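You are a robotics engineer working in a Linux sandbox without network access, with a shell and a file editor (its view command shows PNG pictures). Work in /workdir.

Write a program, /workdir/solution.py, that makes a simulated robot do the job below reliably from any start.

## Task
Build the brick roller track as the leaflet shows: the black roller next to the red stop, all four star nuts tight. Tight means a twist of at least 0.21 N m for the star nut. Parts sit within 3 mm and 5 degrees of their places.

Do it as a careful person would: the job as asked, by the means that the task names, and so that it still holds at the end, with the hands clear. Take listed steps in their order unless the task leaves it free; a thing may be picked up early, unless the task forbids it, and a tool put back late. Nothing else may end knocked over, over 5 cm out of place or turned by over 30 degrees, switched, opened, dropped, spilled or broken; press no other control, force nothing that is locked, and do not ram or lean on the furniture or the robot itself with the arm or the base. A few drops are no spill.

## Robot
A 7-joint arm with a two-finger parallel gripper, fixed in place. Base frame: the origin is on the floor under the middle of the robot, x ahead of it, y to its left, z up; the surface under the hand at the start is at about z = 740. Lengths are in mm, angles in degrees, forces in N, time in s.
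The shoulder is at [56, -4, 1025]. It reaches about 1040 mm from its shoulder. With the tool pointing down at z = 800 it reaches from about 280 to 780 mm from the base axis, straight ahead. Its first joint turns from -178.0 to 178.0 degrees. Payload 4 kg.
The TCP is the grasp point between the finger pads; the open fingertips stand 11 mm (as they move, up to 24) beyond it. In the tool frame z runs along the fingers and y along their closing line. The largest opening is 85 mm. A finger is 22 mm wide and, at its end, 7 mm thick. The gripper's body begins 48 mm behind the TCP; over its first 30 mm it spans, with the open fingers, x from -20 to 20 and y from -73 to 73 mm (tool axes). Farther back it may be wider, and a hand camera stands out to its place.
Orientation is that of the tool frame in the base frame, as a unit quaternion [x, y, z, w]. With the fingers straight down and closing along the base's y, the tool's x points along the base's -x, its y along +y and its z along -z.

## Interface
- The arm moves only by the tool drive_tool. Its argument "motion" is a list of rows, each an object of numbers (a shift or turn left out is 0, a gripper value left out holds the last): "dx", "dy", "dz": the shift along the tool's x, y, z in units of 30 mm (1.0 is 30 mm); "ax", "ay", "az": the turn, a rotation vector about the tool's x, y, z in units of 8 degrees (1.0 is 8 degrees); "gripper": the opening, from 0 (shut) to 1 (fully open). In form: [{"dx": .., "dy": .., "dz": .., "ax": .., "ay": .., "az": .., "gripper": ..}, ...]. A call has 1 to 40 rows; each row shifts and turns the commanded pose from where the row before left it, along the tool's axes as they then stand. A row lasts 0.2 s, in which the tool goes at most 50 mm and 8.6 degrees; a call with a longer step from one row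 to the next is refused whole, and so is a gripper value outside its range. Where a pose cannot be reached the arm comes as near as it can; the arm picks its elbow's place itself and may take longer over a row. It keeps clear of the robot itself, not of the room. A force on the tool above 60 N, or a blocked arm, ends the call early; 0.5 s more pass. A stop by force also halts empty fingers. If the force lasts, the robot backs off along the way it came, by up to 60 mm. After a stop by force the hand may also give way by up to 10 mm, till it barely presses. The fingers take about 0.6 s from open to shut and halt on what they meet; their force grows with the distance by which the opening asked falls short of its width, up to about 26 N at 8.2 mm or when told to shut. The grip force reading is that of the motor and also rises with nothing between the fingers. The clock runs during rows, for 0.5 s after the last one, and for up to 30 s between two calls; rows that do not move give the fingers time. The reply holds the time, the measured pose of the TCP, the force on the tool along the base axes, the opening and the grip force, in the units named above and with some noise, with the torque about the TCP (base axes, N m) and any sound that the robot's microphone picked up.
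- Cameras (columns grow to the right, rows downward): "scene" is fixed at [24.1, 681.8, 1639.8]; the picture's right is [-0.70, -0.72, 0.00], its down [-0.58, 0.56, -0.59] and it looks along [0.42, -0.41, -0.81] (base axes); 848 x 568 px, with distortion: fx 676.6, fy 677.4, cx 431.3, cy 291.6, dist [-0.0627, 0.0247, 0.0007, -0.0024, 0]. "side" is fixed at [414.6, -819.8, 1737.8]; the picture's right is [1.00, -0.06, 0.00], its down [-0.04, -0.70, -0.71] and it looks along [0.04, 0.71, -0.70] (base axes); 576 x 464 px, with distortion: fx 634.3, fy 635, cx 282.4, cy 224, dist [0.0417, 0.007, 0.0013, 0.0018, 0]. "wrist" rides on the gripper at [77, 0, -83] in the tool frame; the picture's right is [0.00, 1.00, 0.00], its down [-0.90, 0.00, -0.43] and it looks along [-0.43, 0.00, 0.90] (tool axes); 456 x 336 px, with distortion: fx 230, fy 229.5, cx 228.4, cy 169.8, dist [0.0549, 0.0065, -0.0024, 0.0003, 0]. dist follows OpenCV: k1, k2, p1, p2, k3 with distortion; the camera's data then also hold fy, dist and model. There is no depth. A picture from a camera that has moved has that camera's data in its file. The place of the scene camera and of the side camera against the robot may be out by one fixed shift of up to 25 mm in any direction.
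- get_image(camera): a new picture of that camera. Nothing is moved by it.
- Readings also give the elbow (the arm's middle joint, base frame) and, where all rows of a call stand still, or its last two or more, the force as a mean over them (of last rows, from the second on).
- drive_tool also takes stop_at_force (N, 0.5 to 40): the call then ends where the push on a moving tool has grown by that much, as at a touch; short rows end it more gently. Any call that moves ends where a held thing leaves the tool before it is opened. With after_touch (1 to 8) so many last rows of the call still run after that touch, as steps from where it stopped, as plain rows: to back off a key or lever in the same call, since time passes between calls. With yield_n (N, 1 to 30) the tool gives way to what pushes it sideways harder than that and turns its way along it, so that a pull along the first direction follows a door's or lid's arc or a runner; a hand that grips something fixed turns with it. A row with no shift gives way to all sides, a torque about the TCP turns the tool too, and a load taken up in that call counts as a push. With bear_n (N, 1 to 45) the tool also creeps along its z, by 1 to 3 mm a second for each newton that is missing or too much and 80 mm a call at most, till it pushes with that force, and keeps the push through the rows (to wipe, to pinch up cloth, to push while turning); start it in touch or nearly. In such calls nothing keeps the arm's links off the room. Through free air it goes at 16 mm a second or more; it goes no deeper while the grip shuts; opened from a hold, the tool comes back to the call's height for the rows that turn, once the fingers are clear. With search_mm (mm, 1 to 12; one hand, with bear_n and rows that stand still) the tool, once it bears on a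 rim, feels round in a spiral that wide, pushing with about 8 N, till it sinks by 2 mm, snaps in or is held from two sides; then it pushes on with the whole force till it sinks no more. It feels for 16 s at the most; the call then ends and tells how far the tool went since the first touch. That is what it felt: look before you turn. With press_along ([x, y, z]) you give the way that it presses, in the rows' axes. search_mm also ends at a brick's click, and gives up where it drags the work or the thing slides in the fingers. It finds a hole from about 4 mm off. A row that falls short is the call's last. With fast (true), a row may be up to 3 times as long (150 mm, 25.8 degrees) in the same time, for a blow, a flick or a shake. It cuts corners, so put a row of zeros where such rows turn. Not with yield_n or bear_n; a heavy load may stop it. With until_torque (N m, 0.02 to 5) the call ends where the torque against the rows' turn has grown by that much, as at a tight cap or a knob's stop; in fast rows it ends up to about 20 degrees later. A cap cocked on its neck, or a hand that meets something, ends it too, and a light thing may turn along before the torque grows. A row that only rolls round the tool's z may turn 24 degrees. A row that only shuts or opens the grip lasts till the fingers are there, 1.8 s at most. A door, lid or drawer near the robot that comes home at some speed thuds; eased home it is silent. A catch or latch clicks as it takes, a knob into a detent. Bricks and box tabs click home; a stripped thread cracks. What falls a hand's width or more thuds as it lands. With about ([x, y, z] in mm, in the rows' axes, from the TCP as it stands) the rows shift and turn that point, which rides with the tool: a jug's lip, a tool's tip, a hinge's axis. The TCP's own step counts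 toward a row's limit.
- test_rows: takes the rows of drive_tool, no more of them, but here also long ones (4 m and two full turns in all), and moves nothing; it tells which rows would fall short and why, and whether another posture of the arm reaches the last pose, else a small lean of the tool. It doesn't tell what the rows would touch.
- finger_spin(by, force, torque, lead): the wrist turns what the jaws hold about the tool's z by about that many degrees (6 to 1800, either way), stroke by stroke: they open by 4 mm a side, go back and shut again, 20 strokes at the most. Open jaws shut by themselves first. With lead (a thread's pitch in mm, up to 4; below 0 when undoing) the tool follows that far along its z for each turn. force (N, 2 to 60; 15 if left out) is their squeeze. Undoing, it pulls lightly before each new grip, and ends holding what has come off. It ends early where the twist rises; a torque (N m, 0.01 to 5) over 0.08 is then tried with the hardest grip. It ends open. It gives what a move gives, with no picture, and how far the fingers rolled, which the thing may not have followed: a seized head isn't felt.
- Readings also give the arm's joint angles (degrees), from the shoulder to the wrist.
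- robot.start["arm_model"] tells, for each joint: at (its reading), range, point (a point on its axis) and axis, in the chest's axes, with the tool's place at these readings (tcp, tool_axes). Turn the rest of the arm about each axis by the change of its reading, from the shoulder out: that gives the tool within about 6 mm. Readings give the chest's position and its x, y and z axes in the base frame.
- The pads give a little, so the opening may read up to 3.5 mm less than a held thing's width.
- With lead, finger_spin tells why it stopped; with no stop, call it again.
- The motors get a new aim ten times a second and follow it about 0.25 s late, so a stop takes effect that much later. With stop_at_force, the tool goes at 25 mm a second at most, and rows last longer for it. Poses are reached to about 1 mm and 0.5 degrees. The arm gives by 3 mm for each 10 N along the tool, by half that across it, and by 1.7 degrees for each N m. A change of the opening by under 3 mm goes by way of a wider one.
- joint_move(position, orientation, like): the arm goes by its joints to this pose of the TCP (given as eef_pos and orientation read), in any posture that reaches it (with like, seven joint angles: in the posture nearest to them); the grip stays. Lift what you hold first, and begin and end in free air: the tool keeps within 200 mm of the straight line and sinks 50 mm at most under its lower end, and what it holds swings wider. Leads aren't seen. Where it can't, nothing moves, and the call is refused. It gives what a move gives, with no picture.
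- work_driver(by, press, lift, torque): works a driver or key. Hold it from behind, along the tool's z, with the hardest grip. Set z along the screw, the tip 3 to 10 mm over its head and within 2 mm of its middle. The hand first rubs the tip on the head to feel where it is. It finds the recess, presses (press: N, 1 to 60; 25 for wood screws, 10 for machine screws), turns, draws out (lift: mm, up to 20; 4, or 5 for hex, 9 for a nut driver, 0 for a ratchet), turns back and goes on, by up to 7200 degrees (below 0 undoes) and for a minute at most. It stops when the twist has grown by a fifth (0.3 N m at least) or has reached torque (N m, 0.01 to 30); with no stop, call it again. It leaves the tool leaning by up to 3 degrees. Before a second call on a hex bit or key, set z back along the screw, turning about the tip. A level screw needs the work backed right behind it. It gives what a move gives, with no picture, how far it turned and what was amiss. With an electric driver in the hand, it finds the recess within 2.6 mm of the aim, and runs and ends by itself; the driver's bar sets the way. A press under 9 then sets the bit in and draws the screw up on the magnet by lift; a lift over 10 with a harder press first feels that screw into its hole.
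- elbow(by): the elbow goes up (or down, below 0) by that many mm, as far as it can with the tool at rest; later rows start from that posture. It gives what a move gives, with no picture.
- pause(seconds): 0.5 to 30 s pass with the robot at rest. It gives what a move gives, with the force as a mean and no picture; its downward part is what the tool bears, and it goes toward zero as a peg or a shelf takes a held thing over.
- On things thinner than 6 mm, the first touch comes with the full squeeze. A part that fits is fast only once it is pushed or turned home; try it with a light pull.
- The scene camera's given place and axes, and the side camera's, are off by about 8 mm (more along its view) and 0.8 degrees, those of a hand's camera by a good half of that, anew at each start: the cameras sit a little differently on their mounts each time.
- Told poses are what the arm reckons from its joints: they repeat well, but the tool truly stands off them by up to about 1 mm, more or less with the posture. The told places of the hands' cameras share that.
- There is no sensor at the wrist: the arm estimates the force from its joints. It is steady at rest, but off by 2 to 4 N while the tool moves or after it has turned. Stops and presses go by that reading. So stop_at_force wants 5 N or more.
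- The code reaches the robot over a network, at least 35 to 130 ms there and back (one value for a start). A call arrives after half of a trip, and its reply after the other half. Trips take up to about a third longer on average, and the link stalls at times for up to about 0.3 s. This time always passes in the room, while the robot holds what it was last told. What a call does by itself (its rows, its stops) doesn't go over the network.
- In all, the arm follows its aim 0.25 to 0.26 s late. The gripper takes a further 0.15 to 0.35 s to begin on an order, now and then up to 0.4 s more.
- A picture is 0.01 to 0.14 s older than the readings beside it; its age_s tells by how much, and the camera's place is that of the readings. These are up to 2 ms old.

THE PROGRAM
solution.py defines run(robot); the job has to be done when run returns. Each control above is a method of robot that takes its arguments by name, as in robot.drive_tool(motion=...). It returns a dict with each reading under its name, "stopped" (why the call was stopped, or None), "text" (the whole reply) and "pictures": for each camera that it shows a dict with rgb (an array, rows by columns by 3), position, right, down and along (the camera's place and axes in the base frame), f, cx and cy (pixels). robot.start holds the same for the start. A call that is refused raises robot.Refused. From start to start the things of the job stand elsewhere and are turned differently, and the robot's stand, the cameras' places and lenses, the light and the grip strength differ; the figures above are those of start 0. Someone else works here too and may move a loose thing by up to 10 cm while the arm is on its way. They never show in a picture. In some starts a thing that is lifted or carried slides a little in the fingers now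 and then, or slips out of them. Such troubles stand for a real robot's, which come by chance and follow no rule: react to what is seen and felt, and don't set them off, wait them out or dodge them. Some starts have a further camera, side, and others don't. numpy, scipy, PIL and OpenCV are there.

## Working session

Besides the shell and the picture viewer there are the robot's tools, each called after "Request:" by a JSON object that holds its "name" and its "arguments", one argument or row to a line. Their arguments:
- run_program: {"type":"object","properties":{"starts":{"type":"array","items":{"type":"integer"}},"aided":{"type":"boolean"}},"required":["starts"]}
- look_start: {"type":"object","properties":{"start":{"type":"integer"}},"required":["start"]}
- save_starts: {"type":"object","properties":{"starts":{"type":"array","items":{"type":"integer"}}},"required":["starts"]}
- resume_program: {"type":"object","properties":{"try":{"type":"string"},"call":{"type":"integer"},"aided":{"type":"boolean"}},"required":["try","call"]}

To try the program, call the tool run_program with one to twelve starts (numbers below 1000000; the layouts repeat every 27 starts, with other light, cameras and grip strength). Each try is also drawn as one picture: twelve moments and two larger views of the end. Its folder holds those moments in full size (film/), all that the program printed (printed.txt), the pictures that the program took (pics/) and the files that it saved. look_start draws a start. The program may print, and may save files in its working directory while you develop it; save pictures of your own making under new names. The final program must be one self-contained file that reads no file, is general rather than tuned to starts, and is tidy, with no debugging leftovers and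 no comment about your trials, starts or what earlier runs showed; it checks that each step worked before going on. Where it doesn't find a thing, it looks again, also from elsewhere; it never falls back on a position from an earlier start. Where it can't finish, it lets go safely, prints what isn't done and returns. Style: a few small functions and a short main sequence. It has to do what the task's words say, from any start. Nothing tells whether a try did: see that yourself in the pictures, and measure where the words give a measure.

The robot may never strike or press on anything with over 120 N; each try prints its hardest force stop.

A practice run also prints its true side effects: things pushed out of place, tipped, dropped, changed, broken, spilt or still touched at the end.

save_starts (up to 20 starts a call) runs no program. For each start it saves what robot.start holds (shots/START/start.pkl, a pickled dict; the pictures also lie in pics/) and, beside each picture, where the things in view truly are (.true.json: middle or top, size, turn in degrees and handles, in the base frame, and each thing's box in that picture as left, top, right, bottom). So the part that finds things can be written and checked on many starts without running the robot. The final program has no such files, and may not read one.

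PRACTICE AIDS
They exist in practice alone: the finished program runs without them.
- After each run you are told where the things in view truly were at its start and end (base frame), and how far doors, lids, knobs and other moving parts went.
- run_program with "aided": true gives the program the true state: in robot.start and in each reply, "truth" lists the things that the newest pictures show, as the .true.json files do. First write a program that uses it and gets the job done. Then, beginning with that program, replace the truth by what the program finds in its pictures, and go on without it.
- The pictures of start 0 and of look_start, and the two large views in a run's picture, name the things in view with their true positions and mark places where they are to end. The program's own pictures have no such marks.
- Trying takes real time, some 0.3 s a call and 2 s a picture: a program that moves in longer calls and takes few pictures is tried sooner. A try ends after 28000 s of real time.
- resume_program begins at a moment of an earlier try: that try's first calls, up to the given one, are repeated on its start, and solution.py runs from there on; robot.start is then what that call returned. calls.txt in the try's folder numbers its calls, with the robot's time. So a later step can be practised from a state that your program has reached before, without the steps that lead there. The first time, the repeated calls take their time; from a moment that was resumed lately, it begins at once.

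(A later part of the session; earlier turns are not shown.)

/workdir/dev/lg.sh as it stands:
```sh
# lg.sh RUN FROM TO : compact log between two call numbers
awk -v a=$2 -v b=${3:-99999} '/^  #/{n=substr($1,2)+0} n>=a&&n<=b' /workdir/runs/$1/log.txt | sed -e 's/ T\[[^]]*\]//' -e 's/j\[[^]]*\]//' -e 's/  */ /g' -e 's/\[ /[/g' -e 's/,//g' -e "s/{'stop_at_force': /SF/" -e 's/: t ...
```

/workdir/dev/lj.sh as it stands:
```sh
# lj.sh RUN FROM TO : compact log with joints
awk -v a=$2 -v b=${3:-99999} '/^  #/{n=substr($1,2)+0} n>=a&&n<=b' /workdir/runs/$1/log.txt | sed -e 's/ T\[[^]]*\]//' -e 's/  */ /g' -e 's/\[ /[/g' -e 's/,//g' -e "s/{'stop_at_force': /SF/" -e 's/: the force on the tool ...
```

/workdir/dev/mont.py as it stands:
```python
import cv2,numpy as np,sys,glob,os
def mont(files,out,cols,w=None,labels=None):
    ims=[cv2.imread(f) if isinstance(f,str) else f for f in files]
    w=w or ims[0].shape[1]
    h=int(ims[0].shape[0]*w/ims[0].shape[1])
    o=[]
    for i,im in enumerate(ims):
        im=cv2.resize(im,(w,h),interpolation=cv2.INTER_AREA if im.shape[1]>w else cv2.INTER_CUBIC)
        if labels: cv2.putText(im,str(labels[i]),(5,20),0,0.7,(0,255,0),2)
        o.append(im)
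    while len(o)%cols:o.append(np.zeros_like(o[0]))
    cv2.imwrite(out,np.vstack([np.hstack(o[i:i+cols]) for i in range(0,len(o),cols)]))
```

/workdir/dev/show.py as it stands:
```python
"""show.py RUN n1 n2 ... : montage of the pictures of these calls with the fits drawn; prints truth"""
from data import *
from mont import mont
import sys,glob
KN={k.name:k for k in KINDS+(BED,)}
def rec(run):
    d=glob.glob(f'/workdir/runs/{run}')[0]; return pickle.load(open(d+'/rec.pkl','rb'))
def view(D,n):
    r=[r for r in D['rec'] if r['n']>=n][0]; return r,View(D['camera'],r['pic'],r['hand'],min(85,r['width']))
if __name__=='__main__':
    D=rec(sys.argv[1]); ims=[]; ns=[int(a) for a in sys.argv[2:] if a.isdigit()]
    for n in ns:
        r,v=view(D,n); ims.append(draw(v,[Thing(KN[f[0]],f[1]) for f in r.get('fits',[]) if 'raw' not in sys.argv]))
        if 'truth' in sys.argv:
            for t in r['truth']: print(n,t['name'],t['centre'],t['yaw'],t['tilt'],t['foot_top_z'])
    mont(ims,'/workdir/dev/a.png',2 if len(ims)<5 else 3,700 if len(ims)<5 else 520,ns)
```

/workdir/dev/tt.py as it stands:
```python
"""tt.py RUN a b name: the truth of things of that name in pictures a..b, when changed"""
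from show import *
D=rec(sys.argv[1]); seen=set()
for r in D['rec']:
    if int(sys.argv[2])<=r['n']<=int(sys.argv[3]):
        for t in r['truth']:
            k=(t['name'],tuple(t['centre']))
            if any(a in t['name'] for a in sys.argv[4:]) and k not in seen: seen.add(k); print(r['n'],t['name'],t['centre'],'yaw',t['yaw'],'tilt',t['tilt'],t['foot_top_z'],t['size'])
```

```bash
cd /workdir; sh dev/lj.sh 029_start10 642 659 | cut -c1-140; sh dev/lg.sh 029_start12 326 331 | cut -c1-120;  sh dev/lg.sh 029_start12 594 612 | cut -c1-120; cd dev; python3 show.py 029_start11 598 601 raw; python3 - <<'E'
import cv2,glob
a=cv2.imread('/workdir/dev/a.png'); f=sorted(glob.glob('/workdir/runs/029_start11/film/*')); print(f[-3:])
b=cv2.imread(f[-1]); b=cv2.resize(b,(a.shape[1]*3//4,b.shape[0]*a.shape[1]*3//4//b.shape[1])); cv2.imwrite('/workdir/dev/a.png',b)
E
```

```text
 #643 20 t856 [505.9 -200.5 836.7] F[1.4 1.8 0.0] w30.4 j[7 72 52 53 -16 102 -128] 
 fit rail q0.97 d [-0.1 0.9 0. 0. 0. 0. ] at [494.4 -203.3 747. ] 19.6 err [-0.6 0.7 0. ]
 #645 3 t858 [503.3 -199.8 796.6] F[-0.9 0.7 -0.7] w30.4 j[6 76 51 53 -18 99 -129] 
 fit rail q0.97 d [-0.2 -0.1 0. 0. 0. -0.1] at [494.3 -203.4 747. ] 19.5 err [-0.7 0.6 0. ]
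 #647 4 t860 [503.8 -200.6 767.0] F[1.6 0.7 1.2] w30.4 j[6 78 50 53 -19 97 -130] SF12} 
 fit rail q0.98 d [-0.3 -0.2 0. 0. 0. 0. ] at [494. -203.6 747. ] 19.5 err [-1. 0.4 0. ]
 #649 1 t862 [503.9 -200.6 767.1] F[1.2 0.5 1.0] w17.9 j[6 78 50 53 -19 97 -130] 
 #650 5 t863 [504.1 -200.1 806.8] F[1.9 -1.8 0.0] w17.9 j[6 75 51 53 -17 100 -129] 
 fit rail hand q0.82 d [-0. -0.1 0.8 -0. -0.4 -0.1] at [494.4 -203.6 787.5] 19.4 err [-0.6 0.4 0.5]
UNWIND
 #652 6 t866 [503.1 -199.6 1001.9] F[0.4 0.8 0.4] w17.9 j[2 59 44 43 -2 117 -127] 
 #653 joint_move t868 [427.5 -202.2 1270.3] F[-0.4 0.7 2.8] w0.0 j[2 22 44 43 -2 117 -126] the held thing left the tool; the commanded pose 
TROUBLE in unwind the held thing left the tool; the commanded pose is now the measured one
TROUBLE in travel the held thing left the tool; the commanded pose is now the measured one
 #654 1 t869 [428.8 -202.0 1268.8] F[2.2 1.0 0.7] w0.0 j[2 22 44 43 -2 117 -126] 
 #655 1 t870 [428.9 -202.0 1268.8] F[2.2 0.8 0.9] w8.1 j[2 22 44 43 -2 117 -126] 
 #656 4 t871 [428.4 -200.8 1272.8] F[2.9 0.2 0.4] w8.1 j[3 21 44 43 -2 117 -127] 
TROUBLE in free_hand the arm fell short of its way
 #657 1 t872 [428.5 -200.8 1272.6] F[2.7 0.0 0.3] w8.1 j[3 21 44 43 -2 117 -127] 
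 #658 1 t873 [428.6 -200.9 1273.6] F[2.0 0.1 0.8] w16.0 j[2 21 44 42 -2 118 -127] 
 #659 4 t874 [426.6 -199.7 1282.8] F[1.2 -0.2 0.2] w16.0 j[6 21 52 42 -5 118 -124] 
TROUBLE in free_hand the arm fell short of its way
TROUBLE in persist too many tries
 #326 4 t381 [594.5 294.7 873.7] F[0.2 1.3 -2.2] w16.0 
 lineup
 fit bar hand q0.51 d [-0. 0.2 0.2 -0. -0.2 0. ] at [593.7 275.1 851.9] -92.0 err [0.7 -1.9 -0.1]
 #328 3 t383 [594.8 293.1 874.5] F[0.7 -0.1 -2.5] w16.0 
 #329 3 t384 [594.5 292.6 873.5] F[1.4 0.0 -1.8] w16.0 
 #330 3 t385 [594.5 292.6 874.1] F[1.8 0.6 -1.9] w16.0 
 #331 6 t387 [594.1 292.3 862.0] F[-1.3 -0.9 1.2] w16.0 SF12} 
 fit bar hand q0.49 d [-0. 0.2 0.2 -0. -0.2 0.1] at [593.1 272.8 840.1] -92.1 err [0.1 -1.2 0.1]
TROUBLE in enter the track bed is not where it was seen
 #594 1 t696 [656.0 600.0 764.2] F[1.0 -1.3 2.1] w17.9 
 #595 5 t698 [656.4 599.6 803.5] F[-0.4 -2.5 0.3] w17.9 
 fit rail hand q0.95 d [0. 0.2 0.2 0. -0.4 0. ] at [667.3 598.3 786.5] 174.1 err [-1.7 -2.7 0.5]
 #598 24 t704 [717.7 259.4 876.6] F[-0.6 -0.6 0.5] w17.9 
 lineup
 fit rail hand q0.89 d [0. 0.2 0.2 -0. -0.5 0. ] at [718.3 270.3 859.6] -91.9 err [2.3 -6.7 5.6]
 #600 3 t706 [717.8 259.6 872.2] F[0.0 -2.2 3.2] w17.9 
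 #601 3 t707 [718.7 259.4 872.4] F[0.5 -1.3 5.0] w17.9 
 #602 3 t708 [718.3 259.3 872.4] F[1.6 -2.0 6.1] w17.9 
 #603 3 t709 [717.9 259.2 872.3] F[1.9 -1.3 6.9] w17.9 
 #604 6 t711 [717.6 258.7 872.2] F[-0.5 0.3 1.9] w17.9 SF12} stopped in row 5
 fit rail hand q0.93 d [-0. 0.2 0.5 0. 0. 0.1] at [718.2 269.7 855.5] -91.9 err [2.2 -6.3 5.5]
 #606 3 t712 [718.6 259.8 872.3] F[0.0 1.4 2.4] w17.9 
 lineup
 fit rail hand q0.88 d [-0. 0.2 0.5 0. 0.2 0.1] at [719.1 270.8 855.6] -91.8 err [2.1 -6.2 5.6]
 #608 3 t714 [717.4 258.6 872.2] F[1.0 2.4 4.6] w17.9 
 #609 3 t715 [717.4 258.6 872.2] F[0.6 3.0 5.7] w17.9 
 #610 3 t716 [717.4 258.0 872.3] F[-0.4 3.3 6.6] w17.9 
 #611 3 t717 [717.6 257.9 872.3] F[-2.4 2.8 8.2] w17.9 
 #612 3 t718 [717.8 257.8 872.3] F[-1.1 2.9 8.7] w17.9 
['/workdir/runs/029_start11/film/09_782s.png', '/workdir/runs/029_start11/film/10_914s.png', '/workdir/runs/029_start11/film/11_1049s.png']
```

View /workdir/dev/a.png

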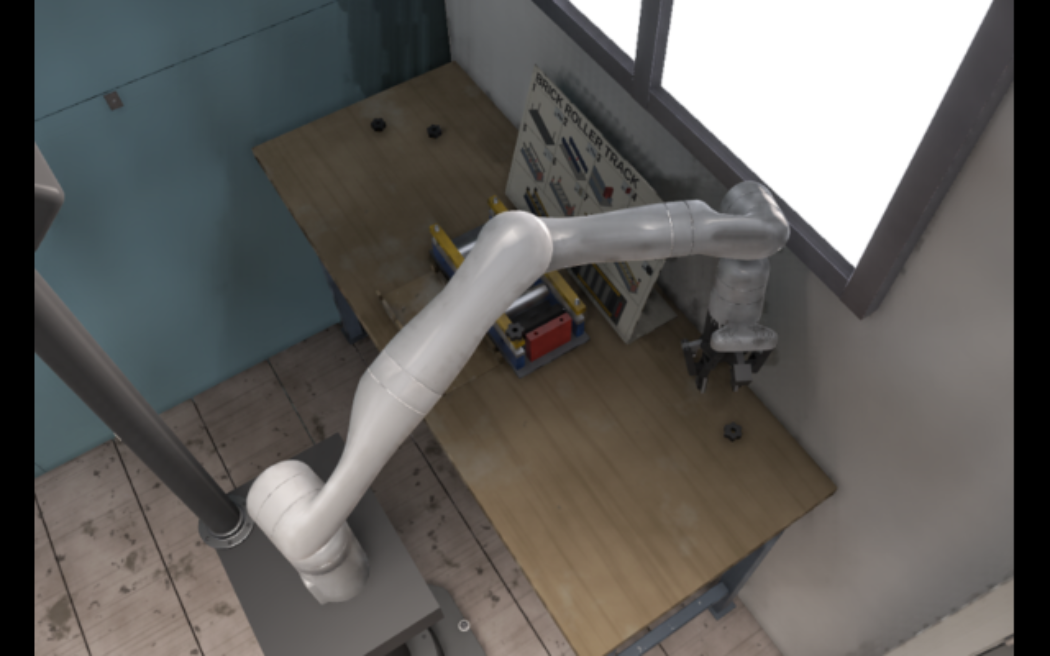

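```bash
cd /workdir/dev; python3 tt.py 029_start12 590 606 rail | grep -v " 593\| 825"; python3 show.py 029_start12 596 599 332 327
```

```text
591 guide rail [668.0, 601.0, 747.0] yaw -6.0 tilt 0 [740.0, 754.0] [300.0, 18.0, 14.0]
596 guide rail [669.0, 601.0, 786.0] yaw -6.0 tilt 0 [779.0, 793.0] [300.0, 18.0, 14.0]
599 guide rail [716.0, 277.0, 854.0] yaw 88.0 tilt 1 [845.0, 864.0] [300.0, 18.0, 14.0]
605 guide rail [716.0, 276.0, 850.0] yaw 89.0 tilt 0 [843.0, 857.0] [300.0, 18.0, 14.0]
```

View /workdir/dev/a.png

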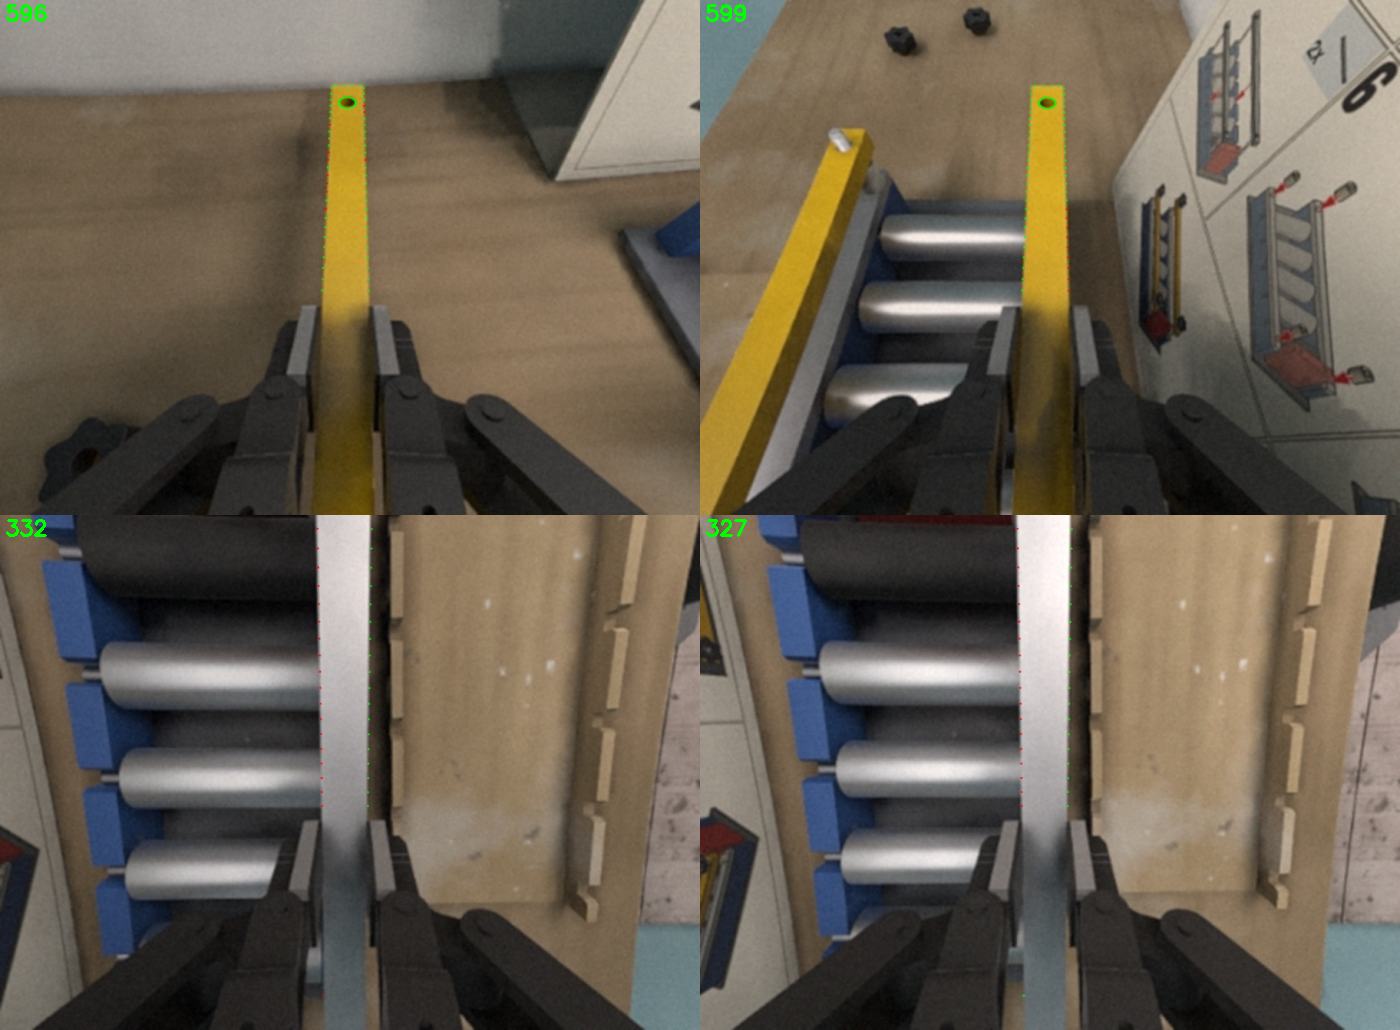

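```bash
cd /workdir/src; cat p1_geometry.py p2_vision.py
```

```text
"""Builds the brick roller track with the wrist camera alone.

Poses are 4 x 4 matrices in the base frame, in mm and degrees. A part's frame lies in its
middle, with x along its length and z up as it sits in the finished track.
"""
from collections import namedtuple
from contextlib import suppress
from dataclasses import dataclass
from functools import lru_cache
from itertools import islice, product

import cv2
import numpy as np
from numpy.linalg import inv, norm
from scipy.spatial.transform import Rotation

TABLE = 740.0


class Trouble(Exception):
    """A step did not work."""


# ------------------------------------------------------------------ poses and solids

def frame(at=(0, 0, 0), turn=(0, 0, 0)):
    pose = np.eye(4)
    pose[:3, :3] = Rotation.from_rotvec(turn, degrees=True).as_matrix()
    pose[:3, 3] = at
    return pose


def twist(pose):
    """The shift and the rotation vector of a pose, as six numbers."""
    return np.r_[pose[:3, 3], Rotation.from_matrix(pose[:3, :3]).as_rotvec(degrees=True)]


def apply(pose, points):
    return np.asarray(points, float) @ pose[:3, :3].T + pose[:3, 3]


def raised(pose, height):
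    return frame((0, 0, height)) @ pose


def apart(a, b):
    return norm(a[:3, 3] - b[:3, 3])


def unit(vectors):
    return vectors / (norm(vectors, axis=-1, keepdims=True) + 1e-9)


def polar(radius, angle):
    return np.stack([radius * np.cos(np.radians(angle)), radius * np.sin(np.radians(angle))], -1)


Solid = namedtuple("Solid", "pose half radius")  # a box whose edges along z may be rounded


def box(at, size, radius=0, turn=(0, 0, 0)):
    return Solid(frame(at, turn), np.array(size) / 2, radius)


def moved(pose, solids):
    return [s._replace(pose=pose @ s.pose) for s in solids]


def corners(solid):
    return apply(solid.pose, np.array(list(product((-1, 1), repeat=3))) * solid.half)


def distance(solid, points):
    """How far the points are outside the solid; below zero inside it."""
    q = np.abs((points - solid.pose[:3, 3]) @ solid.pose[:3, :3]) - solid.half
    u, v = q[..., 0] + solid.radius, q[..., 1] + solid.radius
    flat = np.hypot(np.maximum(u, 0), np.maximum(v, 0)) + np.minimum(np.maximum(u, v), 0)
    return np.maximum(flat - solid.radius, q[..., 2])


def skin(solids, step):
    """Points spread over the surfaces of the solids."""
    cloud = []
    for s in solids:
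        axes = [np.linspace(-h, h, int(2 * h / step) + 2) for h in s.half]
        p = np.stack(np.meshgrid(*axes), -1).reshape(-1, 3)
        p = p[(np.abs(p) > s.half - 1e-6).any(1)]
        core = np.clip(p[:, :2], s.radius - s.half[:2], s.half[:2] - s.radius)
        out = p[:, :2] - core
        p[:, :2] = core + unit(out) * np.minimum(norm(out, axis=1, keepdims=True), s.radius)
        cloud.append(apply(s.pose, p))
    return np.vstack(cloud)


def clearance(solids, points):
    """The least distance of the points from the solids, up to 30 mm."""
    low, high = points.min(0) - 30, points.max(0) + 30
    least = 30.0
    for s in solids:
        span = np.abs(s.pose[:3, :3]) @ s.half
        if (s.pose[:3, 3] + span > low).all() and (s.pose[:3, 3] - span < high).all():
            least = min(least, distance(s, points).min())
    return least


def in_sight(eye, points, solids):
    """Which of the points no solid hides from the eye."""
    seen = np.ones(len(points), bool)
    points = points + 3 * unit(eye - points)
    for s in solids:
        near, far = ((p - s.pose[:3, 3]) @ s.pose[:3, :3] for p in (points, eye))
        cuts = [(side * (s.half + 1) - near) / (far - near + 1e-9) for side in (1, -1)]
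        seen &= np.maximum(np.minimum(*cuts).max(1), 0) > np.minimum(np.maximum(*cuts).min(1), 1)
    return seen


# ------------------------------------------------------------------ the parts

def prism_edges(polygon, height, pose=np.eye(4), step=5):
    """Points on a prism's edges, each with the edge's direction and its two faces' normals."""
    a = np.c_[polygon, np.zeros(len(polygon))]
    along = np.roll(a, -1, 0) - a
    up = np.array([0, 0, 1.0])
    out = unit(np.cross(along, up))
    edges = []
    for i in range(len(a)):
        for k in shares(norm(along[i]), step):
            edges += [(a[i] + k * along[i] + side * height / 2 * up, unit(along[i]), out[i], side * up)
                      for side in (1, -1)]
        edges += [(a[i] + (k - 0.5) * height * up, up, out[i], out[i - 1]) for k in shares(height, step)]
    edges = np.array(edges) @ pose[:3, :3].T
    edges[:, 0] += pose[:3, 3]
    return edges


def shares(length, step):
    count = max(1, round(length / step))
    return (np.arange(count) + 0.5) / count


def ring_edges(centres, radius, light_inside=False):
    """Points on circles that lie in level faces, with direction, bright side and face normal."""
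    edges = []
    for centre, angle in product(centres, range(0, 360, 15)):
        out = np.r_[polar(1, angle), 0]
        edges.append((centre + radius * out, np.cross((0, 0, 1), out),
                      -out if light_inside else out, (0, 0, np.sign(centre[2]))))
    return np.array(edges).reshape(-1, 4, 3)


def rectangle(length, width):
    return np.array([(1, -1), (1, 1), (-1, 1), (-1, -1)]) * (length / 2, width / 2)


def circle(radius):
    return polar(radius, np.arange(0, 360, 15))


def hole_pair(offset, height, radius):
    return ring_edges(list(product((offset, -offset), (0,), (height / 2, -height / 2))), radius)


@dataclass(eq=False)
class Kind:
    name: str
    count: int
    size: tuple
    colour: str
    outline: np.ndarray
    marks: np.ndarray  # edges between light and dark: holes, and the mouths of slots
    solids: list


def plain_kind(name, count, size, colour, marks):
    return Kind(name, count, size, colour, prism_edges(rectangle(*size[:2]), size[2]), marks,
                [box((0, 0, 0), size)])


SLOTS = (104, 52, 0, -52, -104)
STUDS = [(135, -62), (-135, 62), (-135, -62), (135, 62)]
STUD_TOP = 99
PIN_LINE = 142
NO_MARKS = ring_edges([], 0)

BED = plain_kind("track bed", 1, (330, 150, 8), "grey", NO_MARKS)
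BED.solids += [box((x, y, STUD_TOP / 2), (8, 8, STUD_TOP), 4) for x, y in STUDS]
BED.solids += [box((PIN_LINE, y, 12), (6, 6, 24), 3) for y in (26, -26)]
KEEPER = plain_kind("keeper bar", 2, (300, 16, 10), "grey", hole_pair(135, 10, 4.5))
RAIL = plain_kind("guide rail", 2, (300, 18, 14), "yellow", hole_pair(135, 14, 4.5))
STOP = plain_kind("end stop", 1, (84, 16, 70), "red", hole_pair(26, 70, 3.5))
PLATE = plain_kind("side plate", 2, (300, 16, 40), "blue", hole_pair(135, 40, 4.5))
NOTCH = [(6.5, 20), (4.5, 16), (4.5, 6), (-4.5, 6), (-4.5, 16), (-6.5, 20)]
PLATE.outline = prism_edges([(150, -20), (150, 20), *[(s + x, z) for s in SLOTS for x, z in NOTCH],
                             (-150, 20), (-150, -20)], 16, frame(turn=(90, 0, 0)))
PLATE.outline = PLATE.outline[(np.abs(PLATE.outline[:, 0, 1]) > 7.9) | (np.abs(PLATE.outline[:, 0, 0]) > 140)]
PLATE.marks = np.vstack([PLATE.marks, [((s + 6.5 * side, y, 20), (0, 1, 0), (side, 0, 0), (-0.9 * side, 0, 0.4))
                                       for s, side, y in product(SLOTS, (1, -1), range(-5, 6, 2))]])
ROLLER = Kind("roller", 5, (100, 32, 32), "grey", prism_edges(circle(16), 100, frame(turn=(0, 90, 0))),
              NO_MARKS, [box((0, 0, 0), (32, 32, 100), 16, (0, 90, 0)),
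                         box((0, 0, 0), (8, 8, 134), 4, (0, 90, 0))])
FACES = [(0, 0, 10), (0, 0, -10)]
SPACER = Kind("spacer", 4, (18, 18, 20), "white", prism_edges(circle(9), 20),
              np.vstack([ring_edges(FACES, 4.4), ring_edges(FACES, 9, True)]),
              [box((0, 0, 0), (18, 18, 20), 9)])
LOBES = np.arange(0, 360, 10)
NUT = Kind("star nut", 4, (32, 32, 19), "grey",
           prism_edges(polar(14.1 + 1.6 * np.cos(np.radians(6 * LOBES)), LOBES), 9, frame((0, 0, 5))),
           ring_edges([(0, 0, 9.5)], 4.7), [box((0, 0, 5), (32, 32, 9), 16), box((0, 0, 0), (16, 16, 19), 8)])
KINDS = (PLATE, RAIL, STOP, KEEPER, ROLLER, SPACER, NUT)


@dataclass(eq=False)
class Thing:
    kind: Kind
    pose: np.ndarray
    black: bool = False

    @property
    def solids(self):
        return moved(self.pose, self.kind.solids)


def solids_of(things):
    return [solid for thing in things for solid in thing.solids]


def shift(things, motion):
    for thing in things:
        thing.pose = motion @ thing.pose


# ------------------------------------------------------------------ the hand's shape

OPEN = 85
BODY = [box((0, 0, -101), (80, 80, 78), 40), box((0, 0, -250), (94, 94, 220), 47),
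        box((65, 0, -165), (42, 92, 42)), box((85, 0, -96), (40, 30, 40)), box((-47, 0, -102), (26, 36, 36))]


def fingertip(opening):
    """How far the fingertips stand beyond the TCP."""
    return np.sqrt(57 ** 2 - (opening / 2 - 6) ** 2) - 33


def fingers(opening):
    tip, gap = fingertip(opening), opening / 2
    links = 62 + opening / 7
    spans = [(11, gap, gap + 8, tip - 15, tip), (11, gap, gap + 14, tip - 38, tip - 15),
             (14, gap, gap + 32, tip - 58, tip - 38), (20, gap, (gap + 36 + links) / 2, -50, tip - 58),
             (20, 0, links, -95, -50)]
    return [box((0, side * (y0 + y1) / 2, (z0 + z1) / 2), (2 * x, y1 - y0, z1 - z0))
            for (x, y0, y1, z0, z1), side in product(spans, (1, -1))]


@lru_cache(None)
def hand_points(opening):
    return np.vstack([skin(fingers(opening), 5), skin(BODY, 12)])


# ------------------------------------------------------------------ pictures

def log_colour(rgb):
    """The logarithms of red to green and of blue to green."""
    log = np.log(rgb.astype(np.float32) + 6)
    return log[..., ::2] - log[..., 1:2]


def ramp(values, low, high):
    return np.clip((values - low) / (high - low), 0, 1).astype(np.float32)


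def tool_pose(reading):
    return frame(reading["eef_pos"], Rotation.from_quat(reading["orientation"]).as_rotvec(degrees=True))


class Camera:
    """What is known of the wrist camera: its seat on the hand and the wood's colour in it."""

    def __init__(self, start):
        picture = start["pictures"]["wrist"]
        axes = Rotation.from_matrix(np.transpose([picture[k] for k in ("right", "down", "along")]))
        self.mount = inv(tool_pose(start)) @ frame(picture["position"], axes.as_rotvec(degrees=True))
        self.wood = None

    def learn_wood(self, views):
        """Takes the wood's colour from the warmer half of what lies on the table's level ahead."""
        ahead = np.dstack([*np.meshgrid(np.linspace(480, 780, 40), np.linspace(-250, 650, 90)), np.full((90, 40), TABLE)])
        colours = np.vstack([sample(log_colour(v.rgb), v.pixels(ahead))[sample(v.clear, v.pixels(ahead)) > 0.9]
                             for v in views])
        warmth = colours[:, 0] - colours[:, 1]
        self.wood = np.median(colours[warmth > np.percentile(warmth, 40)], 0)


class View:
    """A wrist picture with the hand's pose."""

    def __init__(self, camera, picture, hand, opening):
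        self.camera, self.picture, self.rgb, self.hand = camera, picture, picture["rgb"], hand
        self.maps = {}
        self.clear = np.pad(np.ones(np.subtract(self.rgb.shape[:2], 6), np.float32), 3)  # where no finger is
        for solid in moved(hand, fingers(opening)):
            outline = self.pixels(corners(solid._replace(half=solid.half + 2)))
            cv2.fillConvexPoly(self.clear, cv2.convexHull(outline.round().astype(np.int32)), 0)

    @property
    def pose(self):
        return self.hand @ self.camera.mount

    def pixels(self, points):
        q, lens = apply(inv(self.pose), points), self.picture
        x, y = (np.clip(q[..., i] / np.maximum(q[..., 2], 1), -3, 3) for i in (0, 1))
        k1, k2, p1, p2, _ = lens["dist"]
        r2 = x * x + y * y
        scale = 1 + k1 * r2 + k2 * r2 * r2
        return np.stack([lens["f"] * (x * scale + 2 * p1 * x * y + p2 * (r2 + 2 * x * x)) + lens["cx"],
                         lens["fy"] * (y * scale + 2 * p2 * x * y + p1 * (r2 + 2 * y * y)) + lens["cy"]], -1)

    def colour(self, name):
        """How much each pixel is of that colour, from 0 to 1; "light" is plain brightness."""
        if not self.maps:
            tint = log_colour(self.rgb) - self.camera.wood
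            wooden = tint[norm(tint, axis=-1) < 0.1]
            red, blue = np.moveaxis(tint - (np.median(wooden, 0) if len(wooden) > 5000 else 0), -1, 0)
            cool = 3 * blue - 1.9 * red
            green = np.ascontiguousarray(self.rgb[..., 1])
            light = np.float32((green + 6.0) / (cv2.medianBlur(green, 71) + 6.0))
            grey = np.minimum(ramp(cool, 0.1, 0.85), ramp(cool, 1.8, 1.25))
            self.maps = dict(blue=ramp(cool, 1.0, 2.0), yellow=ramp(cool, -0.4, -1.4), red=ramp(red, 0.12, 0.42),
                             grey=grey, white=ramp(light, 0.9, 1.6) * ramp(grey, 0, 0.4),
                             wood=ramp(np.hypot(red, blue), 0.16, 0.06), light=light)
        return self.maps[name]


def sample(image, pixels):
    pixels = pixels.astype(np.float32)
    return cv2.remap(image, pixels[..., 0], pixels[..., 1], cv2.INTER_LINEAR)


# ------------------------------------------------------------------ fitting a part to pictures

def edges_in_sight(view, thing, others):
    """Of the outline and of the marks: the points, their directions and the way their map falls, and that map."""
    eye = apply(inv(thing.pose), view.pose[:3, 3])
    others = moved(inv(thing.pose), others)
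    points, along, first, second = thing.kind.outline.transpose(1, 0, 2)
    rim = ((eye - points) * first).sum(1) * ((eye - points) * second).sum(1) < 0
    yield np.stack([points, along, first + second])[:, rim & in_sight(eye, points, others)], thing.kind.colour
    points, along, bright, face = thing.kind.marks.transpose(1, 0, 2)
    facing = (unit(eye - points) * face).sum(1) > 0.35
    yield np.stack([points, along, -bright])[:, facing & in_sight(eye, points, others)], "light"


def find_edges(view, pose, edges, colour, reach):
    """Rows of: model point, pixels per mm across the edge, offset of the edge seen, on the outline."""
    points = apply(pose, edges[0])
    pixels = view.pixels(points)
    slope = np.stack([view.pixels(points + step) - pixels for step in np.eye(3) / 10], -1) * 10
    tangent, outward = (np.einsum("nij,nj->ni", slope, v @ pose[:3, :3].T) for v in edges[1:])
    across = unit(tangent[:, ::-1] * (1, -1))
    across *= np.sign((across * outward).sum(1, keepdims=True))
    steps = np.arange(-reach - 1.5, reach + 1.6, 0.5)
    line = pixels[:, None] + steps[:, None] * across[:, None]
    profile = sum(sample(view.colour(colour), line + k * unit(tangent)[:, None]) for k in (-1, 0, 1)) / 3
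    fall = np.maximum(profile[:, :-4] - profile[:, 4:], 0)
    steps = steps[2:-2]
    peak = steps[np.argmax(fall * np.exp(-0.5 * (steps / reach) ** 2), 1)]
    weight = fall ** 2 * (np.abs(steps - peak[:, None]) < 1.6)
    offset = (weight * steps).sum(1) / (weight.sum(1) + 1e-9)
    offset[(weight.max(1) < 0.15 ** 2) | (np.abs(peak) > reach)] = np.nan
    seen = sample(view.clear, line)[:, len(steps) // 2 - 1:len(steps) // 2 + 6].min(1) > 0.9
    return np.c_[points, np.einsum("ni,nij->nj", across, slope), offset, np.full(len(points), colour != "light")][seen]


def motion_slopes(edges, pivot):
    """How the edges' pixels move with small shifts and turns about the pivot's axes."""
    slope, arm = edges[:, 3:6] @ pivot[:3, :3], apply(inv(pivot), edges[:, :3])
    return np.c_[slope, np.radians(np.cross(arm, slope))]


def edges_found(view, thing, groups, reach):
    return np.vstack([np.zeros((0, 8))] + [find_edges(view, thing.pose, edges, colour, reach)
                                           for edges, colour in groups if edges.size])


def robust_step(slopes, offsets, reach, done=0):
    """Least squares that outliers do not sway; each unknown is held to about 1 from where it began."""
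    step = np.zeros(slopes.shape[1])
    for tolerance in np.geomspace(reach, reach / 4, 8):
        weighted = slopes.T / (1 + ((offsets - slopes @ step) / tolerance) ** 2) ** 2
        step = np.linalg.solve(weighted @ slopes + np.eye(len(step)), weighted @ offsets - done)
    return step


def nudge(thing, pivot, change):
    thing.pose = pivot @ frame(change[:3], change[3:6]) @ inv(pivot) @ thing.pose


LEVEL = (20, 20, 0, 0, 0, 10)
FREE = (20, 20, 20, 20, 20, 20)
BLUR = 0.5  # pixels by which a colour's outline may seem wider or narrower
CAMERA_SLACK = (5, 5, 5, 1, 1, 1)
ARM_SLACK = (0.6, 0.6, 0.6, 0.07, 0.07, 0.07)


def fit(views, thing, slack=LEVEL, reaches=(6, 4, 3, 2, 2), others=(), pivot=None):
    """Moves the thing, as far as its slack about the pivot lets it, onto its edges in the views.

    Returns the share of edges that agree.
    """
    groups = [list(edges_in_sight(view, thing, others)) for view in views]
    pivot = frame(thing.pose[:3, 3]) if pivot is None else pivot
    slack, done = np.r_[slack, BLUR], np.zeros(7)
    for reach in reaches:
        edges = np.vstack([edges_found(view, thing, group, reach) for view, group in zip(views, groups)])
        found = edges[~np.isnan(edges[:, 6])]
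        if len(found) < 10:
            return 0.0
        slopes = np.c_[motion_slopes(found, pivot), found[:, 7]] * slack
        step = robust_step(slopes, found[:, 6], reach, done)
        done[:6] += step[:6]
        nudge(thing, pivot, step * slack)
        pivot = pivot @ frame((step * slack)[:3])
    return float((np.abs(found[:, 6] - slopes @ step) < 1).sum() / len(edges))


def calibrate(views, things):
    """Corrects the camera's seat and the things' places together, allowing for the arm's error in each view."""
    pairs = [(view, thing, list(edges_in_sight(view, thing, solids_of(t for t in things if t is not thing))))
             for view, thing in product(views, things)]
    slack = np.r_[LEVEL, BLUR]
    for reach in (6, 4, 3, 2, 2):
        rows = []
        for view, thing, groups in pairs:
            found = edges_found(view, thing, groups, reach)
            own = np.c_[motion_slopes(found, frame(thing.pose[:3, 3])), found[:, 7]] * slack
            rows.append(np.c_[found[:, 6], -motion_slopes(found, view.pose) * CAMERA_SLACK,
                              np.kron([t is thing for t in things], own),
                              np.kron([v is view for v in views], motion_slopes(found, view.hand) * ARM_SLACK)])
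        rows = np.vstack(rows)
        rows = rows[~np.isnan(rows[:, 0])]
        step = robust_step(rows[:, 1:], rows[:, 0], reach)
        views[0].camera.mount = views[0].camera.mount @ frame(*np.split(step[:6] * CAMERA_SLACK, 2))
        for thing, change in zip(things, step[6:6 + 7 * len(things)].reshape(-1, 7)):
            nudge(thing, frame(thing.pose[:3, 3]), change * slack)


def fit_nut(views, nut, slack=LEVEL):
    """Fits a star nut whose turn is not known."""
    tries = [Thing(NUT, nut.pose @ frame(turn=(0, 0, yaw))) for yaw in (0, 15, 30, 45)]
    scores = [fit(views, thing, slack, (5, 4, 3, 2, 2)) for thing in tries]
    nut.pose = tries[np.argmax(scores)].pose
    return max(scores)


# ------------------------------------------------------------------ searching the table

CELL = 2.0
LEAFLET_WIDTH = 420
GRID = np.stack(np.meshgrid(np.arange(150, 1150, CELL), np.arange(-700, 1100, CELL), indexing="ij"), -1)


def mosaic(views, colour, height):
    """A top-down map of a colour at this height above the table."""
    points = np.dstack([GRID, np.full(GRID.shape[:2], TABLE + height)])
    total, weights = 0, 1e-6
    for view in views:
        pixels = view.pixels(points)
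        weight = sample(view.clear, pixels) * unit(view.pose[:3, 3] - points)[..., 2] ** 8
        total, weights = total + weight * sample(view.colour(colour), pixels), weights + weight
    return (total / weights).astype(np.float32)


def template(length, width, yaw):
    """Plus over a part's footprint and minus over a band around it."""
    reach = int(np.hypot(length, width) / 2 / CELL) + 8
    cells = np.arange(-reach, reach + 1) * CELL
    points = np.stack(np.meshgrid(cells, cells, [0], indexing="ij"), -1)[:, :, 0]
    outside = distance(box((0, 0, 0), (length, width, 999), width / 2 * (length < 40), (0, 0, yaw)), points)
    inner, band = outside < -1, (outside > 4) & (outside < 13)
    return (inner / inner.sum() - band / band.sum()).astype(np.float32)


def candidates(views, kind, allowed=True):
    """Poses on the table where the views show something like this kind, the likeliest first."""
    length, width, height = kind.size
    image = mosaic(views, kind.colour, height - 3 if kind in (SPACER, NUT) else height / 2 + 3 * (kind is ROLLER))
    yaws = np.arange(0, 180, 450 / length) if length > 40 else [0]
    score, turn = np.full(image.shape, -1, np.float32), np.zeros(image.shape)
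    for yaw in yaws:
        response = cv2.filter2D(image, -1, template(length, width, yaw))
        turn[response > score] = yaw
        score = np.maximum(score, response)
    score *= allowed
    for _ in range(40):
        cell = np.unravel_index(score.argmax(), score.shape)
        if score[cell] < 0.25:
            return
        pose = frame((*GRID[cell], TABLE + height / 2), (0, 0, turn[cell]))
        yield float(score[cell]), Thing(kind, pose)
        around = Solid(pose, np.array([length * 0.6 + 8, width * 0.6 + 8, 999]), 0)
        score[distance(around, np.dstack([GRID, GRID[..., 0] * 0 + TABLE])) < 0] = -1


def run_of(flags, start):
    """The first and last index of the run of true flags around the start, bridging small gaps."""
    flags = cv2.morphologyEx(flags.astype(np.uint8)[None], cv2.MORPH_CLOSE, np.ones((1, 15)))[0]
    gaps = np.r_[-1, np.flatnonzero(flags == 0), len(flags)]
    return gaps[gaps < start].max() + 1, gaps[gaps > start].min() - 1


def find_room(views, bed):
    """The table's top, and as solids the wall behind it and the leaflet that stands behind the bed."""
    wood = mosaic(views, "wood", 0)
    xs, ys = GRID[:, 0, 0], GRID[0, :, 1]
    x, y = bed.pose[:2, 3]
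    row, column = np.searchsorted(xs, x), np.searchsorted(ys, y)
    beside = (np.abs(ys - y) > 300) & (np.abs(ys - y) < 520)
    front, back = xs[list(run_of(np.percentile(wood[:, beside], 65, axis=1) > 0.5, row))]
    share = np.percentile(wood[(xs > front + 10) & (xs < back - 10)], 75, axis=0)
    right, left = ys[list(run_of((share > 0.5) | (np.abs(ys - y) < 400), column))]
    fall = -np.gradient(np.median(wood[:, np.abs(ys - y) < 120], 1))
    foot = xs[np.argmax(fall * (xs > x + 70) * (xs < x + 160))]
    paper = 0.5 - wood[(xs > foot + 3) & (xs < foot + 15)].mean(0)
    pattern = np.pad(np.ones(int(LEAFLET_WIDTH / CELL)), 6, constant_values=-3)
    match = np.where(np.abs(ys - y) < 250, np.convolve(paper, pattern, "same"), -np.inf)
    leaflet = frame((foot, ys[match.argmax()], TABLE), (0, 16, 0))
    top = box(((front + back) / 2, (right + left) / 2, TABLE - 25), (back - front, left - right, 50))
    wall = box((back + 50, y, 1300), (100, 3000, 1200))
    return top, [wall, *moved(leaflet, [box((15, 0, 150), (30, LEAFLET_WIDTH + 6, 310))])]
```

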